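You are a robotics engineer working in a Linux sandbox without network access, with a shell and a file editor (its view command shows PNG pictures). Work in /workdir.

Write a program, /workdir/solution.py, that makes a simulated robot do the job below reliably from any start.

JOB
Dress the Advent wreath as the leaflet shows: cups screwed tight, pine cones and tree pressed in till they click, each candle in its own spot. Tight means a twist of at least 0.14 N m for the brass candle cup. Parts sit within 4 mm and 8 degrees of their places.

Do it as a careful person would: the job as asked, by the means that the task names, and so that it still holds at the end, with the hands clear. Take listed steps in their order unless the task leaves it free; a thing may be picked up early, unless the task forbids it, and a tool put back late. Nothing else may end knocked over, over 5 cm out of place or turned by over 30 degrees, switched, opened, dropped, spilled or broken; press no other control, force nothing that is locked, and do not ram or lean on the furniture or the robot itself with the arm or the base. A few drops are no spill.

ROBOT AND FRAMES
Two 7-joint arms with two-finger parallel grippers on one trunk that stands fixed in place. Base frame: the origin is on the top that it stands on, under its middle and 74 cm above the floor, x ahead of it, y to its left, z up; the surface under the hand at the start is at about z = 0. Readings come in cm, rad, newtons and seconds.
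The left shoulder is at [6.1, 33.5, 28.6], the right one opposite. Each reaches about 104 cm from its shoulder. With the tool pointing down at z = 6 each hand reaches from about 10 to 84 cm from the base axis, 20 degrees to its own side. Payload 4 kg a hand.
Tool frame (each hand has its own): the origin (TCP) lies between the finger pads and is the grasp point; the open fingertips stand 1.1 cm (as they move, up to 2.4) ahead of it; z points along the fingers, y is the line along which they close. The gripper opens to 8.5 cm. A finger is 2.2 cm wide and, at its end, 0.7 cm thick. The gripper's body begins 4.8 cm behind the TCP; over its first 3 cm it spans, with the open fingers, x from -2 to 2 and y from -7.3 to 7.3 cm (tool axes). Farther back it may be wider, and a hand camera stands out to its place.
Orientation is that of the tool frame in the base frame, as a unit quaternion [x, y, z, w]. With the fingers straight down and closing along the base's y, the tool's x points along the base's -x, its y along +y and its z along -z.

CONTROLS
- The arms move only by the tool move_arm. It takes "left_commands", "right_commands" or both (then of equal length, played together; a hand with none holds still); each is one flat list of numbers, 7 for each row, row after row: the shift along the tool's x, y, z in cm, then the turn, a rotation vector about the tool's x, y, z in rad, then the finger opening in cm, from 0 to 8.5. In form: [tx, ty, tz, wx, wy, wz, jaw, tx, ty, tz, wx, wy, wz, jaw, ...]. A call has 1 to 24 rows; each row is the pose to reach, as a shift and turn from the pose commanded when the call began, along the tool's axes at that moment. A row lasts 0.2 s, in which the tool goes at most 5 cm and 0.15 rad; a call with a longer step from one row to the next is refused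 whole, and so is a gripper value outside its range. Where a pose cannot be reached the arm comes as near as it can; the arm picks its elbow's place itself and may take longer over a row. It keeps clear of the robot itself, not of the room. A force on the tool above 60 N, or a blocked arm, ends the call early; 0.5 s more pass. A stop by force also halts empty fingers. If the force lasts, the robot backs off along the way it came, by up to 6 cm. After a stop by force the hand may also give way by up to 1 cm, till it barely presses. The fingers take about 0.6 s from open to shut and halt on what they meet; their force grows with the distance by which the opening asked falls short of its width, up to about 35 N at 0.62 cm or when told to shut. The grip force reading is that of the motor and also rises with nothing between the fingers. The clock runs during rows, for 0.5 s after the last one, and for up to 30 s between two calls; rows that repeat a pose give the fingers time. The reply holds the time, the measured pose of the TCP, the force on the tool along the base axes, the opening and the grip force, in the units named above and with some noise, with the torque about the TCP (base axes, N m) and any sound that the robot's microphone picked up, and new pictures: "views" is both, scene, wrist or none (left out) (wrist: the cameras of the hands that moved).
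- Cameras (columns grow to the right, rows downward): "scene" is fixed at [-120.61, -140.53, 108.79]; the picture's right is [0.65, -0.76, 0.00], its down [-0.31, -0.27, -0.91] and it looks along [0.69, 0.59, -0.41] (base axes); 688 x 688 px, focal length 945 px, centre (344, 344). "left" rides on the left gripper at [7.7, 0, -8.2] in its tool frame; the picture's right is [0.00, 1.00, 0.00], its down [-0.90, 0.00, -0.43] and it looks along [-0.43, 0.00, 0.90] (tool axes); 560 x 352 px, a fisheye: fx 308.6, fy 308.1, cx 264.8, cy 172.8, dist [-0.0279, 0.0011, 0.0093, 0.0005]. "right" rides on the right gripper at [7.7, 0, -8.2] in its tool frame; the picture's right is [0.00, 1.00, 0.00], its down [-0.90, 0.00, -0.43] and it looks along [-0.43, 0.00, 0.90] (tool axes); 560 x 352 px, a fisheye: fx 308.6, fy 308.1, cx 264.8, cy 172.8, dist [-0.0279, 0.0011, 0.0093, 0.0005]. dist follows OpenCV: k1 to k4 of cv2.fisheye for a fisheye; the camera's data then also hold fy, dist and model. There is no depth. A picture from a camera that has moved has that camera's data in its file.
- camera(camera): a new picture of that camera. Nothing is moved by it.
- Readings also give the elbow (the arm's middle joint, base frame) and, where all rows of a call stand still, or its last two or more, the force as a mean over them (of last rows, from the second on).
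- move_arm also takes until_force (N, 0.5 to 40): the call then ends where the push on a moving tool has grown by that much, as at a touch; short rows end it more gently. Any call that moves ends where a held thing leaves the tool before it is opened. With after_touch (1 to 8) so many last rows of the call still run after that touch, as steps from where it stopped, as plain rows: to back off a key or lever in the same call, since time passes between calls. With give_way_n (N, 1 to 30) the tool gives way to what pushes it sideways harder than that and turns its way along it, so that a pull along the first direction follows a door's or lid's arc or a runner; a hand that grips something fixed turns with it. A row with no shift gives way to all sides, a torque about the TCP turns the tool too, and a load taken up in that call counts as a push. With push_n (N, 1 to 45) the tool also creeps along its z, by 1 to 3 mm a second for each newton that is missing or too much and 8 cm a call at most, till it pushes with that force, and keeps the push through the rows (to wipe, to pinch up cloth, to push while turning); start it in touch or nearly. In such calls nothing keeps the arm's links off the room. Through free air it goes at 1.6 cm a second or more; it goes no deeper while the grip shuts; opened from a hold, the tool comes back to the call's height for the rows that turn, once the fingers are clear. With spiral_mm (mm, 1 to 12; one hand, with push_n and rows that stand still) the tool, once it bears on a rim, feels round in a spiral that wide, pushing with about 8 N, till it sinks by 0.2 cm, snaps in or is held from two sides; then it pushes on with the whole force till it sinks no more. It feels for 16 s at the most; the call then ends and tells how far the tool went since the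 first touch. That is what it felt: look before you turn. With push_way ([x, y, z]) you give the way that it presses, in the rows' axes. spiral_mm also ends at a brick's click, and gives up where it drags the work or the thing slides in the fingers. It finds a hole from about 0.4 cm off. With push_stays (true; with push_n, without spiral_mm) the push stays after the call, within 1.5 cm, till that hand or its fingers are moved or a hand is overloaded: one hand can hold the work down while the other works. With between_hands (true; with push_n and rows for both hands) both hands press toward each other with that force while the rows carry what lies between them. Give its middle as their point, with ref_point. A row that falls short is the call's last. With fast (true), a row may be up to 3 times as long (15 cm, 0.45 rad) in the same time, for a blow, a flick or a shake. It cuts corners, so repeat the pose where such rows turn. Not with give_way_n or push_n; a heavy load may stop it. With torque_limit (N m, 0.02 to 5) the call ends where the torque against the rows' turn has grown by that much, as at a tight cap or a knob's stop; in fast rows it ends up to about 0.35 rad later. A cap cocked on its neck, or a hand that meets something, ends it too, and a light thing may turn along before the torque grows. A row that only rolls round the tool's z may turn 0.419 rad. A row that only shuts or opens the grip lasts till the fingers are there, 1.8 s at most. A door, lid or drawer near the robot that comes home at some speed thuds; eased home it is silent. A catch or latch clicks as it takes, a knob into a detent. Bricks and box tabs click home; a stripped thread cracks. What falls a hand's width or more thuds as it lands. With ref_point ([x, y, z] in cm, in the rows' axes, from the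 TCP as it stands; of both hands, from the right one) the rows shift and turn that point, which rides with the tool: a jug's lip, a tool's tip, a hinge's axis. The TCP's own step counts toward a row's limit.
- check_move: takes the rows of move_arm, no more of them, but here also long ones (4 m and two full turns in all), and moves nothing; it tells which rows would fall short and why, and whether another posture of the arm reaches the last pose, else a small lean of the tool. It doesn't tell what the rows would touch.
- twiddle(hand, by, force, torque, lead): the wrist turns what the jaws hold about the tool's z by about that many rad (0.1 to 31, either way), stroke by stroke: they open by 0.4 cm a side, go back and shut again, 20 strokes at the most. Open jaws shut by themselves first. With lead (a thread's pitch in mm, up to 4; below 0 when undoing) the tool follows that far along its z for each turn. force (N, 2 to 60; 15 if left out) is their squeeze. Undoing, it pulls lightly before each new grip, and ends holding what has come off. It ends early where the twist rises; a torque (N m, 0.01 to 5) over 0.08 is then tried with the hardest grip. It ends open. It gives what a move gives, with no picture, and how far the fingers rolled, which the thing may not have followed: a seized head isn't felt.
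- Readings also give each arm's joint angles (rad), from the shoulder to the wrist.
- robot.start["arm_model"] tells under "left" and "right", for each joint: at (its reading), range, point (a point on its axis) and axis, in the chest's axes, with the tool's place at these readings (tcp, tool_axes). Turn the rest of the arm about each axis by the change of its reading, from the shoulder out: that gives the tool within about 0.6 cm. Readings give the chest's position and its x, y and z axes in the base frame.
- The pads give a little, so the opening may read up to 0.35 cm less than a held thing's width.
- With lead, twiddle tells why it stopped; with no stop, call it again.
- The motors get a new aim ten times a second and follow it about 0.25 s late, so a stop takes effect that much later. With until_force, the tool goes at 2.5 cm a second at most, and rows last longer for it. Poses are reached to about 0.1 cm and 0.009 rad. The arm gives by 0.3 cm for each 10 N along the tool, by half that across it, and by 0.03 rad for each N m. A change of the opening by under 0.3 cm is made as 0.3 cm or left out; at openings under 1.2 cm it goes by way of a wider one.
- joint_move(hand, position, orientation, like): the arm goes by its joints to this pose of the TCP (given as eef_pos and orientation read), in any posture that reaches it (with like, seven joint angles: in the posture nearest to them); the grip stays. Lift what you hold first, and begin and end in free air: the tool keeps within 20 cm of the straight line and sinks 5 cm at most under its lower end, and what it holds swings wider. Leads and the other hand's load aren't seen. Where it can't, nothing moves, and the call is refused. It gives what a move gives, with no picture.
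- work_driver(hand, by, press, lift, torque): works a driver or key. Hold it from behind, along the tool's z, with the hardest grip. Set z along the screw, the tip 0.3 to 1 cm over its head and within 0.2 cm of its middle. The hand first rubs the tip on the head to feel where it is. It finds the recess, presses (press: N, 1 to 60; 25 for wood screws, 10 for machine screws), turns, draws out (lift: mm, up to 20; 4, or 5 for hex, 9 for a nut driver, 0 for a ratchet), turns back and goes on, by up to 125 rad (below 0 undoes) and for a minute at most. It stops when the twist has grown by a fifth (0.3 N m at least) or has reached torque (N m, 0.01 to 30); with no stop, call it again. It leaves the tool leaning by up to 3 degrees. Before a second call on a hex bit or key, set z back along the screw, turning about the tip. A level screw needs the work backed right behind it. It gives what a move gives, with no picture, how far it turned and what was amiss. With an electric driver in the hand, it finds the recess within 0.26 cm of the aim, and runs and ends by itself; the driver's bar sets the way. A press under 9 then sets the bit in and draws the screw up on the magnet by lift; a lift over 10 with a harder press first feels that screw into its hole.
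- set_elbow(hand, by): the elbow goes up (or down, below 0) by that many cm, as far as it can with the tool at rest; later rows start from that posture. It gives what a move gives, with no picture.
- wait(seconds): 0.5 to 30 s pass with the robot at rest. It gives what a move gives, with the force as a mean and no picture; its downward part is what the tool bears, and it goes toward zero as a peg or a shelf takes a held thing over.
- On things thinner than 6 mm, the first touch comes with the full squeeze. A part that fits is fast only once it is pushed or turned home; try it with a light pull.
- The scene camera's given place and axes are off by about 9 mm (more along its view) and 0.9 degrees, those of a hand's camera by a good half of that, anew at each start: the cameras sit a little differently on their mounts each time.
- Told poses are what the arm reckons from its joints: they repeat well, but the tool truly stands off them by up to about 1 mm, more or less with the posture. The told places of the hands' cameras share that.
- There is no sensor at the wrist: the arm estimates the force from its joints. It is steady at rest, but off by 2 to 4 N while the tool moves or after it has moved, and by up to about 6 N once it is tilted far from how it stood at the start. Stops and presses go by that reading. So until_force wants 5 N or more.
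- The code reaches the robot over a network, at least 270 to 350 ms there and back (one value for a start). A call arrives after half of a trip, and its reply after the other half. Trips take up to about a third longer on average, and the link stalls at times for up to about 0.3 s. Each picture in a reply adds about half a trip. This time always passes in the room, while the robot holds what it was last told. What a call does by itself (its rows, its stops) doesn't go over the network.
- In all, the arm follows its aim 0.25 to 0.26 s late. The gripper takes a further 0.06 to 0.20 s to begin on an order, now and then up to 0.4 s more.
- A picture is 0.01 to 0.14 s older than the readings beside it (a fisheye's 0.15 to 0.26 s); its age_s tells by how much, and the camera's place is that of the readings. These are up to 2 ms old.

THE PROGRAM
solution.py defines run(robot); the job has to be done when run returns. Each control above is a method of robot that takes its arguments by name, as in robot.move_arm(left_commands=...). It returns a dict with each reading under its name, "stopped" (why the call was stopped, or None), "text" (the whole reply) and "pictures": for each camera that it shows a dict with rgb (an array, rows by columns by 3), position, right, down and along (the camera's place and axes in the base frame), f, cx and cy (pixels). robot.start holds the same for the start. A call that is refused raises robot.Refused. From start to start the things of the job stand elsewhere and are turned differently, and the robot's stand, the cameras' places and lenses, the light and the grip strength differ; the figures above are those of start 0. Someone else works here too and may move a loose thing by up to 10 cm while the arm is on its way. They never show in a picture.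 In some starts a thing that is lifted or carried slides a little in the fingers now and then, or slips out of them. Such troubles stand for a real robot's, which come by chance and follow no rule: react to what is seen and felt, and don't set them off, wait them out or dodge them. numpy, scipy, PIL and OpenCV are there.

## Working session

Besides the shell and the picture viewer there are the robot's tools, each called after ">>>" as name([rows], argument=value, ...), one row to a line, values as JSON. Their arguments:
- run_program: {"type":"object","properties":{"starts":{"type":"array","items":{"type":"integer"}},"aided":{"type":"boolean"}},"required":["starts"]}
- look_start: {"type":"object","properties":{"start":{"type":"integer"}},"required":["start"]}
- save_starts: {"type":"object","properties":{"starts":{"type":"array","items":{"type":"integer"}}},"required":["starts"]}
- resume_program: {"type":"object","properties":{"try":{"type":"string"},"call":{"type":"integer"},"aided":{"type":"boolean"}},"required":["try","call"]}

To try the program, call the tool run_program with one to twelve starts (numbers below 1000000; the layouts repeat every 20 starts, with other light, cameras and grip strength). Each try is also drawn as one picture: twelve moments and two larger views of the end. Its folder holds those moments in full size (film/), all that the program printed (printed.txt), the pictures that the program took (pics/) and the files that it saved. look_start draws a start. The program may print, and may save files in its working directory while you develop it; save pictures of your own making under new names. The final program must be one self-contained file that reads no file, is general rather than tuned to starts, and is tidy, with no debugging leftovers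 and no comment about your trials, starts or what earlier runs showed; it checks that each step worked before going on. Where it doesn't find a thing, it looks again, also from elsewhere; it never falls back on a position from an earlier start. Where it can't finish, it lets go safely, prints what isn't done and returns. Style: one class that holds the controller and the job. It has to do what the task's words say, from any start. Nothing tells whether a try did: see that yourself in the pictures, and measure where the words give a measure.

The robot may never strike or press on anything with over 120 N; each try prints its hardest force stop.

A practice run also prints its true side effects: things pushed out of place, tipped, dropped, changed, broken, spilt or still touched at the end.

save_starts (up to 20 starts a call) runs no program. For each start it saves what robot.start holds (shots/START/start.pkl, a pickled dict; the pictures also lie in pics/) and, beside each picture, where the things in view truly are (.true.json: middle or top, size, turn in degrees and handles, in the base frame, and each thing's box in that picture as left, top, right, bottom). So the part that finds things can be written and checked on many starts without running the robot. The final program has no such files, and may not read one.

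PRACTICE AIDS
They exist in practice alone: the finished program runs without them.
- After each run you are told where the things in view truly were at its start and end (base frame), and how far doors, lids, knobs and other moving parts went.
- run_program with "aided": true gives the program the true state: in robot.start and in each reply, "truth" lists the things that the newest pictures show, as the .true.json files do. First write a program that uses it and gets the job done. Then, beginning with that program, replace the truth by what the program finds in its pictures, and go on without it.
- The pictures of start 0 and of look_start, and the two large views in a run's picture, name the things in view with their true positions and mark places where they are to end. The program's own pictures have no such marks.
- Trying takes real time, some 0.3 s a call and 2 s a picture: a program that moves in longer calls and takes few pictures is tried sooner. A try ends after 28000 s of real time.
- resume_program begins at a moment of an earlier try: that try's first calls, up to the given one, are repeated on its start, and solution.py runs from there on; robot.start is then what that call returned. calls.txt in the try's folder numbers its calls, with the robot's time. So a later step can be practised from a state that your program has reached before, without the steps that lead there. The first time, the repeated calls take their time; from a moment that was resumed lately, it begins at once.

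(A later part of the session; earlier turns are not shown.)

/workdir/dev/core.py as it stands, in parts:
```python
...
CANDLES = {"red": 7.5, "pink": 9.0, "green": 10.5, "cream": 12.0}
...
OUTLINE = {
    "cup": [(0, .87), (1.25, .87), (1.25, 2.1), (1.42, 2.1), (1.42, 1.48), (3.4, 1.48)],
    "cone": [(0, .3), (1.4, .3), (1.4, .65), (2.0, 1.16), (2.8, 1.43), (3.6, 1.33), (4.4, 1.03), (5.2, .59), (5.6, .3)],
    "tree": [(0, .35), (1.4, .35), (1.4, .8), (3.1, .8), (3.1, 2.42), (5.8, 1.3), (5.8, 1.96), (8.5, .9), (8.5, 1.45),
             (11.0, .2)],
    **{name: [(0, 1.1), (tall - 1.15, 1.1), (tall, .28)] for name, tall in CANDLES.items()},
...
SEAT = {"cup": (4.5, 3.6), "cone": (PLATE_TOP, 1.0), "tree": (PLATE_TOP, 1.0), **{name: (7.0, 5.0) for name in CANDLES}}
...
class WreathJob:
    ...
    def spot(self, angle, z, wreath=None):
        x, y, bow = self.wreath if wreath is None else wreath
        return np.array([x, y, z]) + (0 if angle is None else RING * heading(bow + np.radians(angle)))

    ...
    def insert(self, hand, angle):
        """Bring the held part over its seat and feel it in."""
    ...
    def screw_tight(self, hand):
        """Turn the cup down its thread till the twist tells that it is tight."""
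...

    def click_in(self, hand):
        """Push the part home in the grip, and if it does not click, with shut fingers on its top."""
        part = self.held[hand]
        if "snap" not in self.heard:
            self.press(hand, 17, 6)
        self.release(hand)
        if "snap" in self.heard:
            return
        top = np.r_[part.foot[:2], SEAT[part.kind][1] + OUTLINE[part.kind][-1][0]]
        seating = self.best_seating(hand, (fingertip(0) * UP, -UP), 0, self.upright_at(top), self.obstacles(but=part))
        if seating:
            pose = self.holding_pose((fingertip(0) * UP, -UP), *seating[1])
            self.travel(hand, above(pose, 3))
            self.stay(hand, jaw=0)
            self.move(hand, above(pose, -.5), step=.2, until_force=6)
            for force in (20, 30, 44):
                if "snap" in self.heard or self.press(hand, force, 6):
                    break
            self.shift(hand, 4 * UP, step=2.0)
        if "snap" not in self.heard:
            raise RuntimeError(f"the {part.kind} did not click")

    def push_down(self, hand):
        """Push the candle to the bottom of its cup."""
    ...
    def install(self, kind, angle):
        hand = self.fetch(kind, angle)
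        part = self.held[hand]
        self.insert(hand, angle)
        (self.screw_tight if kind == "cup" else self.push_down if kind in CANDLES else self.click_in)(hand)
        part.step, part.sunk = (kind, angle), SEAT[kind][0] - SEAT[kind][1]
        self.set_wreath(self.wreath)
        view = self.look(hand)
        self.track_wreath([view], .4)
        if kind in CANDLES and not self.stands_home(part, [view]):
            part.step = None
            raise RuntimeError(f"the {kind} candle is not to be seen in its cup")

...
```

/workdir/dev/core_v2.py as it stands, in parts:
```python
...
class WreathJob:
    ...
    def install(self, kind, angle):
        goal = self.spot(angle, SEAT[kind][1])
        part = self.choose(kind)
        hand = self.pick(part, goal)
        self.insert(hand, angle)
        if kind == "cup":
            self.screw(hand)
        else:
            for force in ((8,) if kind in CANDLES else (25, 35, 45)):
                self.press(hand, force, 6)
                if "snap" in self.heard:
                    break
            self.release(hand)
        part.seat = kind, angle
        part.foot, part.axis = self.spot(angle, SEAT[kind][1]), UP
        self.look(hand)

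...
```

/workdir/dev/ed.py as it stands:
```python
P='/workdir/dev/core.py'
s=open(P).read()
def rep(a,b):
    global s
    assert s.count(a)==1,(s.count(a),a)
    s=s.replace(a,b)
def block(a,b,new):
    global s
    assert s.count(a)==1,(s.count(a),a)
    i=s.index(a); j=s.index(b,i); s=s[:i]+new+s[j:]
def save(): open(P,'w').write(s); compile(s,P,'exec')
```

```bash
cd /workdir && sed -n "/parts/,/STEP ('tree'/p" runs/013_start24/log.txt | grep -v "travel\|swing\|plan\|locate" | cut -c1-200 | tail -52; grep -h "touch\|press" runs/01[23]_*/log.txt | awk '/spiral/{print prev; print} {prev=$0}' | cut -c1-150
```

```text
      tree [46.42 42.76  0.07] [0.74 0.08 0.67] 0.37 False
[56 112] STEP ('cup', 45)
[69 152] gripped 2.92 at [ 28.42 -17.96   5.93   1.05   0.  ]
[72 156]    view 24 insert:1124 true-in-hand err [-0.06 -0.12 -0.05] tilt 0 vs 0 gap 2.92 
[72 156] held cup 0.58 [ 0.    0.03 -0.08] [ 0.   -0.01 -1.  ]
[72 156] wreath 3 score 0.0 twist [0. 0. 0.] holes [-0.02  0.03 -0.01] [35.43  7.48  3.12]
[74 159]    view 25 insert:1132 true-in-hand err [ 0.   -0.07 -0.06] tilt 0 vs 0 gap 2.92 
[74 159] held cup 0.44 [-0.05  0.04 -0.08] [ 0.01 -0.01 -1.  ]
[79 166] touch [30.23  2.48  3.83] [30.25  2.48  4.5 ] [-0.1, 0.4, -0.5] 
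[80 230] twiddle 16.41 None [30.2   2.43  7.87] 
   STOP 81 twiddle the twist at the wrist rose to the torque asked for
[81 255] twiddle 18.5 the twist at the wrist rose to the torque asked for [30.21  2.44  7.95] 
[83 257] wreath 5 score 0.46 twist [-0.03 -0.04  0.  ] holes [-0.01  0.    0.  ] [35.4   7.45  3.13]
[83 257] STEP ('cup', 135)
[96 286] gripped 2.96 at [ 20.56 -19.68   5.93   4.71   0.  ]
[99 291]    view 29 insert:1124 true-in-hand err [ 0.03  0.   -0.03] tilt 1 vs 0 gap 2.96 
[99 291] held cup 0.47 [-0.01  0.01 -0.03] [-0. -0. -1.]
[99 291] wreath 2 score 0.17 twist [ 0.23 -0.12  0.02] holes [-0.15 -0.02  0.01] [35.25  7.43  3.14]
[101 293]    view 30 insert:1132 true-in-hand err [ 0.01  0.04 -0.1 ] tilt 1 vs 0 gap 2.96 
[101 293] held cup 0.37 [-0.01  0.01 -0.06] [-0.01 -0.   -1.  ]
[106 300] touch [40.32  2.35  4.39] [40.34  2.34  4.5 ] [-0.3, 0.8, 0.7] 
[107 318] press 10 {'spiral_mm': 4} [40.31  2.19  7.85] [-3.8, 10.9, 10.2] 
[108 381] twiddle 16.23 None [40.23  1.65  7.61] 
   STOP 109 twiddle the twist at the wrist rose to the torque asked for
[109 407] twiddle 18.73 the twist at the wrist rose to the torque asked for [40.27  1.61  7.58] 
[111 408] wreath 4 score 0.55 twist [ 0.27 -0.45 -0.06] holes [-0.02 -0.    0.  ] [35.5   6.98  3.09]
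[111 408] STEP ('cup', 315)
[125 437] gripped 2.92 at [ 30.05 -25.28   5.93   0.26   0.  ]
[128 443]    view 34 insert:1124 true-in-hand err [ 0.01 -0.06 -0.04] tilt 0 vs 0 gap 2.92 
[128 443] held cup 0.59 [-0.    0.02 -0.04] [ 0.01 -0.   -1.  ]
[128 443] wreath 4 score 0.21 twist [-0.05  0.1   0.  ] holes [ 0.17  0.   -0.01] [35.67  6.99  3.07]
[130 445]    view 35 insert:1132 true-in-hand err [-0.03 -0.    0.  ] tilt 0 vs 0 gap 2.92 
[130 445] held cup 0.43 [-0.04  0.05  0.01] [ 0.01 -0.01 -1.  ]
[135 453] touch [30.87 12.41  3.89] [30.93 12.41  4.5 ] [-0.2, 1.3, 0.9] 
[136 516] twiddle 16.06 None [30.87 12.41  8.01] 
   STOP 137 twiddle the twist at the wrist rose to the torque asked for
[137 542] twiddle 18.55 the twist at the wrist rose to the torque asked for [30.85 12.46  8.02] 
[139 544] wreath 3 score 0.61 twist [-0.07  0.02  0.  ] holes [ 0.02 -0.02  0.  ] [35.62  6.99  3.08]
[139 544] STEP ('cup', 225)
[149 561] gripped 2.92 at [ 22.73 -26.94   6.17   0.26   0.26]
[152 567]    view 39 insert:1124 true-in-hand err [-0.1  -0.06  0.04] tilt 0 vs 0 gap 2.92 
[152 567] held cup 0.49 [-0.04  0.02 -0.03] [-0.26 -0.   -0.97]
[152 567] wreath 2 score 0.44 twist [-0.    0.01  0.  ] holes [ 0.04 -0.03 -0.  ] [35.66  6.96  3.07]
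[154 569]    view 40 insert:1132 true-in-hand err [-0.05 -0.08  0.04] tilt 0 vs 0 gap 2.92 
[154 569] held cup 0.45 [0.01 0.   0.09] [-0.28  0.   -0.96]
[156 574] touch [41.04 11.71  3.92] [41.09 11.69  4.5 ] [-0.4, 2.0, 0.5] 
[167 590] gripped 2.92 at [41.08 11.74  8.05  1.05  0.  ]
[168 653] twiddle 16.06 None [41.04 11.78  7.88] 
   STOP 169 twiddle the twist at the wrist rose to the torque asked for
[169 680] twiddle 18.55 the twist at the wrist rose to the torque asked for [41.01 11.78  7.92] 
[171 681] wreath 5 score 0.54 twist [-0.07  0.05  0.  ] holes [ 0.01 -0.02  0.  ] [35.6   6.99  3.08]
[171 681] STEP ('tree', None)
[128 412] touch [29.   12.1   4.47] [28.92 12.11  4.5 ] [0.2, -0.6, 1.5] 
[129 418] press 10 {'spiral_mm': 4} [28.71 12.15  8.06] [0.3, -0.9, 0.1] 
[211 715] touch [33.65 -0.21  2.27] [33.61 -0.29  2.4 ] [1.0, -1.2, 1.3] 
[212 718] press 10 {'spiral_mm': 4} [33.47 -0.35  5.4 ] [0.4, 0.4, 1.4] snap
[233 748] touch [40.99  6.7   2.18] [40.95  6.73  2.4 ] [0.2, -0.2, 0.0] 
[234 753] press 10 {'spiral_mm': 4} [40.92  6.72  5.48] [0.7, 2.5, 0.4] snap
[278 821] touch [33.92 14.11  2.12] [33.95 14.09  2.4 ] [0.3, 0.2, 0.2] 
[279 824] press 10 {'spiral_mm': 4} [33.94 14.13  5.5 ] [0.2, 1.1, 0.6] snap
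[329 903] touch [28.86 12.19  6.73] [28.81 12.22  7.  ] [-0.6, -1.0, 1.8] 
[330 916] press 10 {'spiral_mm': 4} [28.58 12.24 12.53] [1.1, 0.5, -0.5] 
[214 758] touch [35.13 -1.01  2.18] [35.13 -1.05  2.4 ] [1.3, -0.8, 1.5] 
[215 764] press 10 {'spiral_mm': 4} [35.17 -0.95  5.46] [4.1, 0.6, 0.2] snap
[262 842] touch [28.14  6.41  2.18] [28.08  6.36  2.4 ] [1.5, 0.9, 0.2] 
[263 845] press 10 {'spiral_mm': 4} [28.26  6.52  5.51] [0.9, 0.5, -0.3] snap
[376 1058] touch [30.61 16.11  7.  ] [30.57 16.02  7.  ] [0.9, 0.1, 2.2] 
[377 1065] press 10 {'spiral_mm': 4} [30.57 16.53 12.47] [-0.8, -1.0, 3.8] 
[226 749] touch [35.5  -0.67  2.16] [35.5  -0.67  2.4 ] [-1.4, 1.5, 1.7] 
[227 752] press 10 {'spiral_mm': 4} [35.46 -0.73  5.57] [0.8, 1.0, 1.4] snap
[276 828] touch [28.3   6.46  2.23] [28.29  6.5   2.4 ] [0.2, -0.2, 1.6] 
[277 831] press 10 {'spiral_mm': 4} [28.45  6.7   5.48] [0.8, 0.4, 2.2] snap
[106 300] touch [40.32  2.35  4.39] [40.34  2.34  4.5 ] [-0.3, 0.8, 0.7] 
[107 318] press 10 {'spiral_mm': 4} [40.31  2.19  7.85] [-3.8, 10.9, 10.2] 
[251 845] touch [42.94  6.54  2.24] [42.88  6.5   2.4 ] [-0.1, -0.1, 0.8] 
[252 848] press 10 {'spiral_mm': 4} [42.89  6.6   5.47] [0.2, 1.7, 0.3] snap
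[211 747] touch [27.78  4.07  2.29] [27.74  4.02  2.4 ] [-1.1, -0.6, -0.7] 
[212 754] press 10 {'spiral_mm': 4} [27.78  4.03  5.44] [-1.1, 1.0, -2.1] snap
[236 790] touch [34.89 11.24  2.22] [34.94 11.21  2.4 ] [-1.5, 1.0, -1.7] 
[237 792] press 10 {'spiral_mm': 4} [34.92 11.21  5.39] [1.1, 0.5, 0.1] snap
[261 829] touch [20.58 11.16  2.49] [20.53 11.2   2.4 ] [0.0, -0.6, -1.6] 
[262 838] press 10 {'spiral_mm': 4} [20.52 11.75  6.32] [-0.1, 0.8, -0.1] 
[292 890] touch [27.69 18.44  2.25] [27.71 18.39  2.4 ] [-0.2, -0.9, 0.2] 
[293 893] press 10 {'spiral_mm': 4} [27.7  18.48  5.48] [-0.1, 0.0, -0.9] snap
[374 1046] touch [32.76 16.36  6.78] [32.88 16.29  7.  ] [-0.5, -1.0, 0.8] 
[375 1049] press 10 {'spiral_mm': 4} [33.02 16.1  13.91] [1.0, 1.1, 1.1] 
[222 794] touch [30.57 -3.55  2.37] [30.6  -3.54  2.4 ] [0.0, -1.7, 0.3] 
[223 805] press 10 {'spiral_mm': 4} [31.79 -4.17  8.11] [-1.1, -2.7, -0.8] 
[295 935] touch [23.39 -3.55  2.19] [23.36 -3.54  2.4 ] [0.1, 0.1, -0.4] 
[296 943] press 10 {'spiral_mm': 4} [23.61 -3.71  6.41] [-0.4, 1.1, 0.3] 
[395 1129] touch [35.63  1.59  6.96] [35.68  1.62  7.  ] [0.4, -0.8, 0.7] 
[396 1133] press 10 {'spiral_mm': 4} [35.88  1.31 13.96] [1.0, -0.7, 0.9] 
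```

```bash
cd /workdir && python3 - <<'E'
import sys; sys.path.insert(0,'/workdir/dev')
from ed import *
rep("def click_in(self, hand):","def click_in(self, hand, angle):")
rep("top = np.r_[part.foot[:2], SEAT[part.kind][1] + OUTLINE[part.kind][-1][0]]","top = self.spot(angle, SEAT[part.kind][1] + OUTLINE[part.kind][-1][0])")
rep('''        (self.screw_tight if kind == "cup" else self.push_down if kind in CANDLES else self.click_in)(hand)
''','''        if kind == "cup":
            self.screw_tight(hand)
        elif kind in CANDLES:
            self.push_down(hand)
        else:
            self.click_in(hand, angle)
''')
save()
E
./mk hooks drops
```

```text
(no output)
```

>>> run_program(starts=[41,42,43,45,46,47,48,49], aided=true)

```text
start 41: the program ran to its end; ended at 4590 s after 1877 calls; force stops 0; side effects: none; picture: runs/014_start41/film.png
truly, at the start (base frame, cm): fir wreath middle [34.1, 6.0, 2.6], turned -88.0 degrees; cream advent candle middle [25.6, 30.8, 6.2], turned -90.0 degrees; green advent candle middle [25.7, 38.3, 5.5], turned -90.0 degrees; pink advent candle middle [33.6, 30.7, 4.7], turned -90.0 degrees; red advent candle middle [33.7, 38.2, 4.0], turned -90.0 degrees; brass candle cup middle [22.4, -19.1, 3.5], turned -82.0 degrees; brass candle cup middle [23.4, -26.5, 3.5], turned -82.0 degrees; brass candle cup middle [30.3, -18.0, 3.5], turned -82.0 degrees; brass candle cup middle [31.3, -25.4, 3.5], turned -82.0 degrees; pine cone middle [38.7, -16.8, 3.2], turned -82.0 degrees; pine cone middle [39.8, -24.2, 3.2], turned -82.0 degrees; pine cone middle [40.8, -31.6, 3.2], turned -82.0 degrees; pine cone middle [32.4, -32.8, 3.2], turned -82.0 degrees; white wooden tree middle [42.2, 34.7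, 5.9], turned -90.0 degrees; second wreath parts board middle [33.0, -26.2, 1.3], turned -82.0 degrees; wreath leaflet middle [62.0, 33.6, 13.3], turned -90.0 degrees
truly, at the end (base frame, cm): fir wreath middle [34.1, 5.9, 2.6], turned -88.0 degrees; cream advent candle middle [25.6, 30.8, 6.2], turned -90.0 degrees; green advent candle middle [25.7, 38.3, 5.5], turned -90.0 degrees; pink advent candle middle [33.6, 30.7, 4.7], turned -90.0 degrees; red advent candle middle [33.7, 38.2, 4.0], turned -90.0 degrees; brass candle cup middle [39.9, 1.0, 5.3], turned -36.0 degrees; brass candle cup middle [39.5, 11.2, 5.3], turned -37.0 degrees; brass candle cup middle [29.7, 0.6, 5.3], turned -31.0 degrees; brass candle cup middle [29.3, 10.8, 5.3], turned -35.0 degrees; pine cone middle [53.0, -42.2, 1.5], turned 146.0 degrees; pine cone middle [39.8, -24.2, 3.2], turned -82.0 degrees; pine cone middle [40.8, -31.6, 3.2], turned -82.0 degrees; pine cone middle [32.4, -32.8, 3.2], turned -82.0 degrees; white wooden tree middle [30.3, 4.4, 4.3], turned 54.0 degrees; second wreath parts board middle [33.0, -26.2, 1.3], turned -82.0 degrees; first wreath parts board middle [35.2, 39.2, 0.9], turned -90.0 degrees
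74 ('cup', 45) dropped on purpose
225 ('tree', None) dropped on purpose
269 ('tree', None) the tree is no longer in its place
320 ('tree', None) the wreath is no longer in its place
379 ('tree', None) the wreath is no longer in its place
428 ('cone', 90) dropped on purpose
573 ('cone', 90) the cone could not be brought into a pose to work from
718 ('cone', 90) the cone could not be brought into a pose to work from
860 ('cone', 90) the cone could not be brought into a pose to work from
1005 ('cone', 180) the cone could not be brought into a pose to work from
1152 ('cone', 180) the cone could not be brought into a pose to work from
1298 ('cone', 180) the cone could not be brought into a pose to work from
1442 ('cone', 180) the cone could not be brought into a pose to work from
1584 ('cone', 0) the cone could not be brought into a pose to work from
1727 ('cone', 0) the cone could not be brought into a pose to work from
1875 ('cone', 0) the cone could not be brought into a pose to work from
left [('tree', None), ('cone', 90), ('cone', 180), ('cone', 0), ('cone', 270), ('red', 45), ('pink', 315), ('green', 225), ('cream', 135)]

start 42: the program ran to its end; ended at 1686 s after 650 calls; force stops 0; side effects: none; picture: runs/014_start42/film.png
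truly, at the start (base frame, cm): fir wreath middle [35.0, 11.5, 2.6], turned -90.0 degrees; cream advent candle middle [23.4, 36.3, 6.2], turned -100.0 degrees; green advent candle middle [24.6, 43.7, 5.5], turned -100.0 degrees; pink advent candle middle [31.3, 35.0, 4.7], turned -100.0 degrees; red advent candle middle [32.5, 42.4, 4.0], turned -100.0 degrees; brass candle cup middle [20.5, -15.6, 3.5], turned -85.0 degrees; brass candle cup middle [21.1, -23.1, 3.5], turned -85.0 degrees; brass candle cup middle [28.5, -14.9, 3.5], turned -85.0 degrees; brass candle cup middle [29.1, -22.4, 3.5], turned -85.0 degrees; pine cone middle [36.9, -14.2, 3.2], turned -85.0 degrees; pine cone middle [37.6, -21.7, 3.2], turned -85.0 degrees; pine cone middle [38.2, -29.2, 3.2], turned -85.0 degrees; pine cone middle [29.7, -29.9, 3.2], turned -85.0 degrees; white wooden tree middle [40.3, 37.5, 5.9], turned -100.0 degrees; second wreath parts board middle [30.7, -23.3, 1.3], turned -85.0 degrees; wreath leaflet middle [61.5, 37.5, 13.3], turned -90.0 degrees
truly, at the end (base frame, cm): fir wreath middle [35.0, 11.4, 2.6], turned -90.0 degrees; cream advent candle middle [40.6, 6.3, 11.0], turned -159.0 degrees; green advent candle middle [40.6, 16.5, 10.3], turned 155.0 degrees; pink advent candle middle [30.4, 16.5, 9.5], turned -115.0 degrees; red advent candle middle [30.5, 6.3, 8.8], turned -94.0 degrees; brass candle cup middle [40.6, 6.4, 5.3], turned -38.0 degrees; brass candle cup middle [40.6, 16.6, 5.3], turned -69.0 degrees; brass candle cup middle [30.4, 6.3, 5.3], turned -83.0 degrees; brass candle cup middle [30.4, 16.5, 5.3], turned -69.0 degrees; pine cone middle [35.5, 4.2, 3.8], turned -145.0 degrees; pine cone middle [42.7, 11.5, 3.8], turned -118.0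 degrees; pine cone middle [28.3, 11.4, 3.8], turned -70.0 degrees; pine cone middle [35.5, 18.6, 3.8], turned -25.0 degrees; white wooden tree middle [35.5, 11.4, 6.5], turned -155.0 degrees; second wreath parts board middle [30.6, -23.3, 1.3], turned -85.0 degrees; first wreath parts board middle [34.2, 43.1, 0.9], turned -100.0 degrees
147 ('cup', 225) dropped on purpose
208 ('tree', None) dropped on purpose
300 ('tree', None) the tree did not click
401 ('cone', 180) dropped on purpose
521 ('red', 45) dropped on purpose
left []

start 43: the program ran to its end; ended at 4748 s after 1991 calls; force stops 0; side effects: none; picture: runs/014_start43/film.png
truly, at the start (base frame, cm): fir wreath middle [33.1, 7.0, 2.6], turned -93.0 degrees; cream advent candle middle [23.4, 29.9, 6.2], turned -90.0 degrees; green advent candle middle [23.4, 37.4, 5.5], turned -90.0 degrees; pink advent candle middle [31.4, 30.0, 4.7], turned -90.0 degrees; red advent candle middle [31.4, 37.5, 4.0], turned -90.0 degrees; brass candle cup middle [21.0, -15.9, 3.5], turned -93.0 degrees; brass candle cup middle [20.7, -23.4, 3.5], turned -93.0 degrees; brass candle cup middle [29.0, -16.2, 3.5], turned -93.0 degrees; brass candle cup middle [28.7, -23.7, 3.5], turned -93.0 degrees; pine cone middle [37.5, -16.6, 3.2], turned -93.0 degrees; pine cone middle [37.2, -24.1, 3.2], turned -93.0 degrees; pine cone middle [36.9, -31.6, 3.2], turned -93.0 degrees; pine cone middle [28.4, -31.2, 3.2], turned -93.0 degrees; white wooden tree middle [39.9, 34.0, 5.9], turned -90.0 degrees; second wreath parts board middle [30.2, -24.8, 1.3], turned -93.0 degrees; wreath leaflet middle [61.1, 36.0, 13.3], turned -86.0 degrees
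truly, at the end (base frame, cm): fir wreath middle [33.2, 7.0, 2.6], turned -93.0 degrees; cream advent candle middle [23.4, 29.9, 6.2], turned -90.0 degrees; green advent candle middle [23.4, 37.4, 5.5], turned -90.0 degrees; pink advent candle middle [31.4, 30.0, 4.7], turned -90.0 degrees; red advent candle middle [31.4, 37.5, 4.0], turned -90.0 degrees; brass candle cup middle [38.5, 1.6, 5.3], turned -148.0 degrees; brass candle cup middle [39.0, 11.8, 5.3], turned -45.0 degrees; brass candle cup middle [28.3, 2.1, 5.3], turned -76.0 degrees; brass candle cup middle [28.8, 12.3, 5.3], turned -44.0 degrees; pine cone middle [47.6, -42.2, 1.5], turned 164.0 degrees; pine cone middle [37.2, -24.2, 3.2], turned -93.0 degrees; pine cone middle [36.8, -31.7, 3.2], turned -93.0 degrees; pine cone middle [28.3, -31.3, 3.2], turned -93.0 degrees; white wooden tree middle [33.7, 7.0, 6.5], turned -86.0 degrees; first wreath parts board middle [32.9, 38.5, 0.9], turned -90.0 degrees; second wreath parts board middle [30.1, -24.9, 1.3], turned -93.0 degrees
96 ('cup', 135) dropped on purpose
238 ('tree', None) dropped on purpose
329 ('cone', 90) dropped on purpose
[375 1132] LOST cone
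375 ('cone', 90) a part slipped out of the right hand
416 ('cone', 90) the cone is no longer in its place
552 ('cone', 90) the cone could not be brought into a pose to work from
694 ('cone', 180) the cone could not be brought into a pose to work from
840 ('cone', 180) the cone could not be brought into a pose to work from
985 ('cone', 180) the cone could not be brought into a pose to work from
1128 ('cone', 180) the cone could not be brought into a pose to work from
1269 ('cone', 0) the cone could not be brought into a pose to work from
1416 ('cone', 0) the cone could not be brought into a pose to work from
1561 ('cone', 0) the cone could not be brought into a pose to work from
1705 ('cone', 0) the cone could not be brought into a pose to work from
1847 ('cone', 270) the cone could not be brought into a pose to work from
1989 ('cone', 270) the cone could not be brought into a pose to work from
left [('cone', 90), ('cone', 180), ('cone', 0), ('cone', 270), ('red', 45), ('pink', 315), ('green', 225), ('cream', 135)]

start 45: the program ran to its end; ended at 2123 s after 866 calls; force stops 0; side effects: none; picture: runs/014_start45/film.png
truly, at the start (base frame, cm): fir wreath middle [35.0, 11.2, 2.6], turned -93.0 degrees; cream advent candle middle [25.5, 35.0, 6.2], turned -90.0 degrees; green advent candle middle [25.5, 42.5, 5.5], turned -90.0 degrees; pink advent candle middle [33.5, 35.0, 4.7], turned -90.0 degrees; red advent candle middle [33.5, 42.5, 4.0], turned -90.0 degrees; brass candle cup middle [25.0, -13.3, 3.5], turned -87.0 degrees; brass candle cup middle [25.4, -20.8, 3.5], turned -87.0 degrees; brass candle cup middle [33.0, -12.9, 3.5], turned -87.0 degrees; brass candle cup middle [33.4, -20.4, 3.5], turned -87.0 degrees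; pine cone middle [41.5, -12.4, 3.2], turned -87.0 degrees; pine cone middle [41.9, -19.9, 3.2], turned -87.0 degrees; pine cone middle [42.3, -27.4, 3.2], turned -87.0 degrees; pine cone middle [33.8, -27.9, 3.2], turned -87.0 degrees; white wooden tree middle [42.0, 39.0, 5.9], turned -90.0 degrees; second wreath parts board middle [35.0, -21.3, 1.3], turned -87.0 degrees; wreath leaflet middle [61.5, 37.5, 13.3], turned -90.0 degrees
truly, at the end (base frame, cm): fir wreath middle [35.1, 11.1, 2.6], turned -93.0 degrees; cream advent candle middle [40.4, 5.8, 11.0], turned -150.0 degrees; green advent candle middle [41.0, 15.9, 10.3], turned -59.0 degrees; pink advent candle middle [30.8, 16.4, 9.5], turned -135.0 degrees; red advent candle middle [33.5, 42.5, 4.0], turned -90.0 degrees; brass candle cup middle [30.8, 16.4, 5.3], turned -115.0 degrees; brass candle cup middle [25.4, -20.8, 3.5], turned -87.0 degrees; brass candle cup middle [40.4, 5.7, 5.3], turned 54.0 degrees; brass candle cup middle [40.9, 15.9, 5.3], turned -72.0 degrees; pine cone middle [35.2, 3.9, 3.8], turned 89.0 degrees; pine cone middle [42.8, 10.7, 3.8], turned -131.0 degrees; pine cone middle [36.0, 18.3, 3.8], turned -86.0 degrees; pine cone middle [28.4, 11.4, 3.8], turned -86.0 degrees; white wooden tree middle [35.6, 11.1, 6.5], turned -91.0 degrees; first wreath parts board middle [35.0, 43.5, 0.9], turned -90.0 degrees; second wreath parts board middle [34.9, -21.3, 1.3], turned -87.0 degrees
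74 ('cup', 45) dropped on purpose
[147 339] LOST cup
147 ('cup', 45) a part slipped out of the right hand
251 ('cup', 45) the wreath is no longer in its place
309 ('cup', 45) the wreath is no longer in its place
453 ('tree', None) dropped on purpose
530 ('cone', 90) dropped on purpose
589 ('cone', 90) the cone is not where it seemed to be
782 ('green', 225) dropped on purpose
left [('cup', 45), ('red', 45)]

start 46: the program ran to its end; ended at 3826 s after 1527 calls; force stops 0; side effects: none; picture: runs/014_start46/film.png
truly, at the start (base frame, cm): fir wreath middle [32.8, 5.3, 2.6], turned -90.0 degrees; cream advent candle middle [24.1, 31.2, 6.2], turned -84.0 degrees; green advent candle middle [23.4, 38.7, 5.5], turned -84.0 degrees; pink advent candle middle [32.1, 32.0, 4.7], turned -84.0 degrees; red advent candle middle [31.4, 39.5, 4.0], turned -84.0 degrees; brass candle cup middle [24.3, -17.4, 3.5], turned -105.0 degrees; brass candle cup middle [22.4, -24.7, 3.5], turned -105.0 degrees; brass candle cup middle [32.0, -19.5, 3.5], turned -105.0 degrees; brass candle cup middle [30.1, -26.7, 3.5], turned -105.0 degrees; pine cone middle [40.2, -21.7, 3.2], turned -105.0 degrees; pine cone middle [38.3, -28.9, 3.2], turned -105.0 degrees; pine cone middle [36.4, -36.2, 3.2], turned -105.0 degrees; pine cone middle [28.2, -34.0, 3.2], turned -105.0 degrees; white wooden tree middle [40.2, 36.8, 5.9], turned -84.0 degrees; second wreath parts board middle [31.3, -28.1, 1.3], turned -105.0 degrees; wreath leaflet middle [61.1, 37.7, 13.3], turned -89.0 degrees
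truly, at the end (base frame, cm): fir wreath middle [32.8, 5.5, 2.6], turned -90.0 degrees; cream advent candle middle [24.1, 31.2, 6.2], turned -84.0 degrees; green advent candle middle [30.5, 21.6, 3.2], turned -97.0 degrees; pink advent candle middle [28.2, 10.6, 9.5], turned -114.0 degrees; red advent candle middle [28.1, 0.4, 8.8], turned 175.0 degrees; brass candle cup middle [28.1, 0.4, 5.3], turned -105.0 degrees; brass candle cup middle [28.2, 10.6, 5.3], turned 102.0 degrees; brass candle cup middle [38.3, 0.3, 5.3], turned -104.0 degrees; brass candle cup middle [38.4, 10.5, 5.3], turned 176.0 degrees; pine cone middle [33.2, -1.7, 3.8], turned -105.0 degrees; pine cone middle [40.4, 5.4, 3.8], turned -90.0 degrees; pine cone middle [36.3, -36.2, 3.2], turned -105.0 degrees; pine cone middle [57.7, 4.9, 1.5], turned 145.0 degrees; white wooden tree middle [14.2, -9.9, 2.0], turned -83.0 degrees; second wreath parts board middle [31.3, -28.1, 1.3], turned -105.0 degrees; first wreath parts board middle [32.8, 40.6, 0.9], turned -84.0 degrees
131 ('cup', 315) the cup is no longer in its place
204 ('cup', 225) dropped on purpose
[252 804] LOST cup
252 ('cup', 225) a part slipped out of the right hand
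339 ('tree', None) dropped on purpose
388 ('tree', None) the fingers did not close on the tree as they should
458 ('tree', None) the tree is no longer in its place
503 ('tree', None) the tree is no longer in its place
583 ('cone', 0) dropped on purpose
730 ('cone', 0) the cone could not be brought into a pose to work from
882 ('cone', 0) the cone could not be brought into a pose to work from
1035 ('cone', 0) the cone could not be brought into a pose to work from
1177 ('cone', 270) the cone could not be brought into a pose to work from
1322 ('cone', 270) the cone could not be brought into a pose to work from
[1368 3482] LOST cone
1368 ('cone', 270) a part slipped out of the left hand
[1439 3648] LOST cone
1439 ('cone', 270) a part slipped out of the left hand
1524 ('green', 225) dropped on purpose
left [('tree', None), ('cone', 0), ('cone', 270), ('green', 225), ('cream', 135)]

start 47: the program ran to its end; ended at 1938 s after 894 calls; force stops 12, the hardest at 81 N; side effects: none; picture: runs/014_start47/film.png
truly, at the start (base frame, cm): fir wreath middle [33.8, 6.3, 2.6], turned -89.0 degrees; cream advent candle middle [26.1, 30.7, 6.2], turned -71.0 degrees; green advent candle middle [23.7, 37.8, 5.5], turned -71.0 degrees; pink advent candle middle [33.7, 33.3, 4.7], turned -71.0 degrees; red advent candle middle [31.3, 40.4, 4.0], turned -71.0 degrees; brass candle cup middle [22.4, -20.3, 3.5], turned -80.0 degrees; brass candle cup middle [23.6, -27.7, 3.5], turned -80.0 degrees; brass candle cup middle [30.2, -19.0, 3.5], turned -80.0 degrees; brass candle cup middle [31.5, -26.4, 3.5], turned -80.0 degrees; pine cone middle [38.6, -17.5, 3.2], turned -80.0 degrees; pine cone middle [39.9, -24.9, 3.2], turned -80.0 degrees;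 pine cone middle [41.2, -32.3, 3.2], turned -80.0 degrees; pine cone middle [32.8, -33.7, 3.2], turned -80.0 degrees; white wooden tree middle [40.5, 39.8, 5.9], turned -71.0 degrees; wreath leaflet middle [61.5, 32.5, 13.3], turned -90.0 degrees; second wreath parts board middle [33.2, -27.1, 1.3], turned -80.0 degrees
truly, at the end (base frame, cm): fir wreath middle [33.8, 6.2, 2.6], turned -89.0 degrees; cream advent candle middle [26.1, 30.7, 6.2], turned -71.0 degrees; green advent candle middle [23.7, 37.8, 5.5], turned -71.0 degrees; pink advent candle middle [33.7, 33.3, 4.7], turned -72.0 degrees; red advent candle middle [31.3, 40.4, 4.0], turned -72.0 degrees; brass candle cup middle [22.4, -20.3, 3.5], turned -80.0 degrees; brass candle cup middle [23.6, -27.7, 3.5], turned -80.0 degrees; brass candle cup middle [29.2, 1.1, 5.3], turned 134.0 degrees; brass candle cup middle [31.5, -26.4, 3.5], turned -80.0 degrees; pine cone middle [53.0, -43.0, 1.5], turned 144.0 degrees; pine cone middle [39.9, -24.9, 3.2], turned -80.0 degrees; pine cone middle [41.2, -32.3, 3.2], turned -80.0 degrees; pine cone middle [32.8, -33.7, 3.2], turned -80.0 degrees; white wooden tree middle [34.2, 6.2, 6.5], turned 87.0 degrees; second wreath parts board middle [33.2, -27.1, 1.3], turned -80.0 degrees; first wreath parts board middle [32.4, 41.8, 0.9], turned -71.0 degrees
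71 ('cup', 45) dropped on purpose
147 ('cup', 135) the left hand did not get to its place
182 ('cup', 135) the left hand did not get to its place
218 ('cup', 135) the left hand did not get to its place
255 ('cup', 135) the left hand did not get to its place
291 ('cup', 315) the left hand did not get to its place
327 ('cup', 315) the left hand did not get to its place
364 ('cup', 315) the left hand did not get to its place
400 ('cup', 315) the left hand did not get to its place
436 ('cup', 225) the left hand did not get to its place
473 ('cup', 225) the left hand did not get to its place
509 ('cup', 225) the left hand did not get to its place
545 ('cup', 225) the left hand did not get to its place
594 ('tree', None) dropped on purpose
727 ('cone', 90) dropped on purpose
878 ('cone', 90) the cone could not be brought into a pose to work from
left [('cup', 135), ('cup', 315), ('cup', 225), ('cone', 90), ('cone', 180), ('cone', 0), ('cone', 270), ('red', 45), ('pink', 315), ('green', 225), ('cream', 135)]

start 48: the program ran to its end; ended at 2199 s after 856 calls; force stops 0; side effects: none; picture: runs/014_start48/film.png
truly, at the start (base frame, cm): fir wreath middle [31.8, 6.9, 2.6], turned -87.0 degrees; cream advent candle middle [23.3, 29.8, 6.2], turned -93.0 degrees; green advent candle middle [23.7, 37.3, 5.5], turned -93.0 degrees; pink advent candle middle [31.3, 29.4, 4.7], turned -93.0 degrees; red advent candle middle [31.6, 36.9, 4.0], turned -93.0 degrees; brass candle cup middle [23.0, -15.5, 3.5], turned -88.0 degrees; brass candle cup middle [23.2, -23.0, 3.5], turned -88.0 degrees; brass candle cup middle [31.0, -15.2, 3.5], turned -88.0 degrees; brass candle cup middle [31.2, -22.7, 3.5], turned -88.0 degrees; pine cone middle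 [39.5, -15.0, 3.2], turned -88.0 degrees; pine cone middle [39.7, -22.5, 3.2], turned -88.0 degrees; pine cone middle [39.9, -30.0, 3.2], turned -88.0 degrees; pine cone middle [31.4, -30.2, 3.2], turned -88.0 degrees; white wooden tree middle [40.0, 33.0, 5.9], turned -93.0 degrees; second wreath parts board middle [32.7, -23.7, 1.3], turned -88.0 degrees; wreath leaflet middle [61.1, 30.5, 13.3], turned -91.0 degrees
truly, at the end (base frame, cm): fir wreath middle [31.7, 6.9, 2.6], turned -87.0 degrees; cream advent candle middle [37.6, 2.1, 11.0], turned -122.0 degrees; green advent candle middle [37.0, 12.3, 10.3], turned 178.0 degrees; pink advent candle middle [26.9, 11.7, 9.5], turned -123.0 degrees; red advent candle middle [28.8, 5.9, 3.5], turned 28.0 degrees; brass candle cup middle [37.6, 2.1, 5.3], turned -133.0 degrees; brass candle cup middle [37.0, 12.3, 5.3], turned -43.0 degrees; brass candle cup middle [27.4, 1.6, 5.3], turned -87.0 degrees; brass candle cup middle [26.9, 11.7, 5.3], turned -110.0 degrees; pine cone middle [32.6, -0.3, 3.8], turned -133.0 degrees; pine cone middle [39.4, 7.3, 3.8], turned -118.0 degrees; pine cone middle [34.0, 2.2, 4.9], turned -149.0 degrees; pine cone middle [25.0, 6.5, 3.8], turned -54.0 degrees; white wooden tree middle [32.2, 6.9, 6.5], turned -101.0 degrees; first wreath parts board middle [33.2, 37.8, 0.9], turned -93.0 degrees; second wreath parts board middle [32.6, -23.8, 1.3], turned -88.0 degrees
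124 ('cup', 315) dropped on purpose
248 ('tree', None) dropped on purpose
277 ('tree', None) no loose tree is to be seen
341 ('tree', None) the tree did not click
482 ('cone', 270) dropped on purpose
517 ('cone', 270) the cone is not where it seemed to be
554 ('cone', 270) the cone is not where it seemed to be
592 ('cone', 270) the cone is not where it seemed to be
638 ('red', 45) dropped on purpose
675 ('red', 45) the red cannot be grasped where it is
714 ('red', 45) the red cannot be grasped where it is
753 ('red', 45) the red cannot be grasped where it is
left [('cone', 270), ('red', 45)]

start 49: the program ran to its end; ended at 2381 s after 865 calls; force stops 0; side effects: none; picture: runs/014_start49/film.png
truly, at the start (base frame, cm): fir wreath middle [34.4, 6.6, 2.6], turned -88.0 degrees; cream advent candle middle [26.5, 29.6, 6.2], turned -90.0 degrees; green advent candle middle [26.4, 37.1, 5.5], turned -90.0 degrees; pink advent candle middle [34.5, 29.7, 4.7], turned -90.0 degrees; red advent candle middle [34.4, 37.2, 4.0], turned -90.0 degrees; brass candle cup middle [23.9, -19.0, 3.5], turned -87.0 degrees; brass candle cup middle [24.3, -26.5, 3.5], turned -87.0 degrees; brass candle cup middle [31.9, -18.6, 3.5], turned -87.0 degrees; brass candle cup middle [32.3, -26.1, 3.5], turned -87.0 degrees; pine cone middle [40.4, -18.2, 3.2], turned -87.0 degrees; pine cone middle [40.8, -25.7, 3.2], turned -87.0 degrees; pine cone middle [41.1, -33.2, 3.2], turned -87.0 degrees; pine cone middle [32.6, -33.6, 3.2], turned -87.0 degrees; white wooden tree middle [43.0, 33.8, 5.9], turned -90.0 degrees; second wreath parts board middle [33.8, -27.1, 1.3], turned -87.0 degrees; wreath leaflet middle [61.5, 32.5, 13.3], turned -90.0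 degrees
truly, at the end (base frame, cm): fir wreath middle [34.4, 6.6, 2.6], turned -88.0 degrees; cream advent candle middle [26.5, 29.6, 6.2], turned -90.0 degrees; green advent candle middle [26.4, 37.1, 5.5], turned -90.0 degrees; pink advent candle middle [34.5, 29.7, 4.7], turned -90.0 degrees; red advent candle middle [34.4, 37.2, 4.0], turned -90.0 degrees; brass candle cup middle [15.2, -9.9, 1.9], turned -70.0 degrees; brass candle cup middle [24.2, -26.5, 3.5], turned -87.0 degrees; brass candle cup middle [29.9, 1.4, 5.3], turned -87.0 degrees; brass candle cup middle [32.2, -26.2, 3.5], turned -87.0 degrees; pine cone middle [35.1, -0.6, 3.8], turned 131.0 degrees; pine cone middle [42.1, 6.9, 3.8], turned -108.0 degrees; pine cone middle [27.7, 6.4, 3.8], turned -87.0 degrees; pine cone middle [26.2, -16.4, 3.3], turned -87.0 degrees; white wooden tree middle [34.9, 6.6, 6.5], turned -93.0 degrees; second wreath parts board middle [33.8, -27.1, 1.3], turned -87.0 degrees; first wreath parts board middle [35.9, 38.2, 0.9], turned -90.0 degrees
98 ('cup', 135) dropped on purpose
[148 407] LOST cup
148 ('cup', 135) a part slipped out of the left hand
192 ('cup', 135) the left hand did not get to its place
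230 ('cup', 135) the left hand did not get to its place
269 ('cup', 315) the left hand did not get to its place
309 ('cup', 315) the left hand did not get to its place
347 ('cup', 315) the left hand did not get to its place
385 ('cup', 315) the left hand did not get to its place
425 ('cup', 225) the left hand did not get to its place
464 ('cup', 225) the left hand did not get to its place
532 ('cup', 225) the left hand did not get to its place
571 ('cup', 225) the left hand did not get to its place
614 ('tree', None) dropped on purpose
771 ('cone', 270) dropped on purpose
815 ('cone', 270) the cone is no longer in its place
857 ('cone', 270) the cone is no longer in its place
left [('cup', 135), ('cup', 315), ('cup', 225), ('cone', 270), ('red', 45), ('pink', 315), ('green', 225), ('cream', 135)]
```

```bash
cd /workdir; f() { sed -n "$2" runs/014_start$1/log.txt | sed 's/np.float64//g; s/array//g' | cut -c1-${3:-260}; }; grep -n "TROUBLE\|DROP" runs/014_start47/log.txt | head -4; f 47 "/DROP ('cup'/,/\[182 /p" | grep -v "^      [a-z]* \[.*True" | head -70
```

```text
49:[69 147] DROP ('cup', 45) 0.93 [29.34 -0.49 10.53]
50:[71 151] TROUBLE dropped on purpose
111:[147 395] TROUBLE the left hand did not get to its place
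142:[182 466] TROUBLE the left hand did not get to its place
[69 147] DROP ('cup', 45) 0.93 [29.34 -0.49 10.53]
[71 151] TROUBLE dropped on purpose
[72 152] travel right [ 29.   -33.    30.     0.    -0.35] height 30.0 score 1.8
[85 174] travel left [29.   33.   30.    0.   -0.35] height 30.0 score 1.8
[98 194] find_wreath [34.9   6.1   3.15] 0.7680867
[98 194] wreath 31 score 0.0 twist [0. 0. 0.] holes [-0.53  0.02 -0.  ] [34.37  6.12  3.15]
[98 194] leaflet [51.18 32.57  0.01] 0.81236833 bounds ((73.0), (-55.0), (68.0))
[98 194] board [ 33.04 -27.18   0.18] 0.85230094
[98 194] board [32.43 41.33  0.33] 0.81308144
[98 194]   any_way_up cup [31.12  2.09  3.23] [-0.44  0.62  0.65] 0.38 upright 0.28
[98 194]   any_way_up cup [ 21.72 -20.22   2.03] [ 0.41 -0.17  0.89] 0.52 upright 0.55
[98 194]   any_way_up cup [ 23.6  -28.11   1.85] [-0.    0.14  0.99] 0.53 upright 0.53
[98 194]   any_way_up cream [26.08 30.46  0.19] [0.01 0.01 1.  ] 0.37 upright 0.43
[98 194]   any_way_up cream [26.03 30.43  0.2 ] [0.01 0.02 1.  ] 0.33 upright 0.39
[98 194] parts 
      cream [26.12 30.57  0.2 ] [0. 0. 1.] 0.43 False 
      cup [31.12  2.09  3.23] [-0.44  0.62  0.65] 0.38 False
[98 194] STEP ('cup', 45)
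[98 194] travel right [31.24  1.7  18.92 -1.02 -0.1 ] height 30.0 score 1.8
[101 216] travel right [31.31  4.54 18.92  0.98 -0.1 ] height 18.92 score 1.8
[103 221] travel right [28.7   3.41 18.92  2.98 -0.1 ] height 18.92 score 1.8
[105 226]   any_way_up cup [30.97  2.23  3.16] [-0.44  0.59  0.67] 0.48 upright 0.24
[105 226] examined cup [30.97  2.23  3.16] [-0.44  0.59  0.67] 0.48
[105 226] plan cup [30.97  2.23  3.16] [-0.44  0.59  0.67] {'cost': 1.59, 'hand': 'right', 'height': 2.6, 'width': 2.96, 'risk': 0.14, 'offset': [-1.94, 2.57, 3.05, 2.22, 0.79], 'spare': 1.8, 'merit': 0.57, 'goal': (([29.34,  0.96,  3.6 ]), (1.0471975511965976
[106 234] swing right [28.7   3.41 26.    1.01  0.  ]
[107 239] travel right [29.03  4.8  12.2   2.22  0.79] height 26.05 score 1.8
[110 244] locate cup 0.52 [-0.11  0.14]
[112 248] locate cup 0.56 [0.04 0.01]
[117 254] gripped 2.94 at [28.95  4.95  6.2   2.22  0.79]
[118 256] travel right [29.29  0.87 14.9   1.05 -0.05] height 14.9 score 1.8
[120 260]    view 41 insert:1124 true-in-hand err [-0.04 -0.04  0.19] tilt 2 vs 1 gap 2.94 
[120 260] held cup 0.6 [-0.03  0.03  0.05] [ 0.05 -0.   -1.  ]
[120 260] wreath 4 score 0.0 twist [0. 0. 0.] holes [-0.14  0.09  0.01] [34.23  6.21  3.16]
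[122 262]    view 42 insert:1132 true-in-hand err [ 0.03 -0.06  0.05] tilt 2 vs 0 gap 2.94 
[122 262] held cup 0.47 [-0.03  0.04  0.02] [ 0.05 -0.01 -1.  ]
[127 270] touch [29.24  1.07  4.07] [29.24  1.02  4.5 ] [-0.6, -0.3, 0.9] 
[129 272] plan cup [29.24  1.07  4.07] [0. 0. 1.] {'cost': 0.0, 'hand': 'right', 'height': 2.6, 'width': 2.96, 'risk': 0.05, 'offset': [-0.0, 0.0, 4.13, 1.05, 0.0], 'spare': 1.8, 'merit': 2.78, 'goal': (([29.24,  1.07,  4.07]), (1.0471975511965976), 0)}
[129 272] travel right [29.24  1.07 14.2   1.05  0.  ] height 14.47 score 1.8
[131 274] locate cup 0.65 [ 0.03 -0.01]
[133 278] locate cup 0.59 [0.02 0.04]
[138 284] gripped 2.94 at [29.28  1.1   8.2   1.05  0.  ]
[139 348] twiddle 16.41 None [29.24  1.05  8.01] 
   STOP 140 twiddle the twist at the wrist rose to the torque asked for
[140 374] twiddle 18.48 the twist at the wrist rose to the torque asked for [29.19  1.04  7.99] 
[142 375] wreath 4 score 0.49 twist [-0.02 -0.01 -0.  ] holes [-0.01 -0.04  0.  ] [34.2   6.16  3.16]
[142 375] STEP ('cup', 135)
[142 375] plan cup [ 22.31 -20.5    1.8 ] [0. 0. 1.] {'cost': 0.99, 'hand': 'left', 'height': 2.6, 'width': 2.96, 'risk': 0.0, 'offset': [0.0, 0.0, 4.13, 4.71, 0.0], 'spare': 1.8, 'merit': 1.94, 'goal': (([39.39,  1.17,  3.6 ]), (5.497787143782138), 0)}
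[143 380] swing right [29.19  1.04 26.    0.97  0.  ]
[144 386] travel right [ 29.   -33.    30.     0.    -0.35] height 30.0 score 1.8
[145 389] travel left [ 22.31 -20.5   11.93   4.71   0.  ] height 30.0 score 1.8
   STOP 147 move_arm stopped in row 5 (right hand): the force on the tool passed its limit at 74 N (the readings are from after the stop) (hand on the other arm); the commanded pose is now the measured one
[147 395] TROUBLE the left hand did not get to its place
[148 396] swing right [ 29. -33.  30.   0.   0.]
[149 398] swing right [ 29.   -33.    30.     0.    -0.35]
[150 400] travel right [ 29.   -33.    30.     0.    -0.35] height 30.0 score 1.8
[152 402] swing left [ 22.76 -22.33  26.    -1.28   0.  ]
[153 404] swing left [29.   33.   30.    0.   -0.35]
[166 426] travel left [29.   33.   30.    0.   -0.35] height 30.0 score 1.8
[179 449] find_wreath [34.83  6.08  3.16] 0.7652212
[179 449] wreath 33 score 0.42 twist [-0.44 -0.06 -0.01] holes [-0.03  0.08  0.01] [34.36  6.09  3.16]
[179 449] leaflet [51.28 32.79  0.01] 0.80853766 bounds ((73.0), (-55.0), (68.0))
[179 449] board [ 33.04 -27.1    0.18] 0.85338694
[179 449] board [32.41 41.47  0.33] 0.8144316
[179 449]   any_way_up cream [26.01 30.46  0.19] [0.01 0.01 1.  ] 0.35 upright 0.45
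[179 449] parts 
      cream [26.12 30.58  0.2 ] [0. 0. 1.] 0.45 False
[179 449] STEP ('cup', 135)
[179 449] plan cup [ 22.35 -20.5    1.8 ] [0. 0. 1.] {'cost': 0.99, 'hand': 'left', 'height': 2.6, 'width': 2.96, 'risk': 0.0, 'offset': [0.0, 0.0, 4.13, 4.71, 0.0], 'spare': 1.8, 'merit': 1.94, 'goal': (([39.53,  1.08,  3.6 ]), (5.497787143782138), 0)}
[179 449] travel right [ 29.   -33.    30.     0.    -0.35] height 30.0 score 1.8
[180 461] travel left [ 22.35 -20.5   11.93   4.71   0.  ] height 30.0 score 1.8
```

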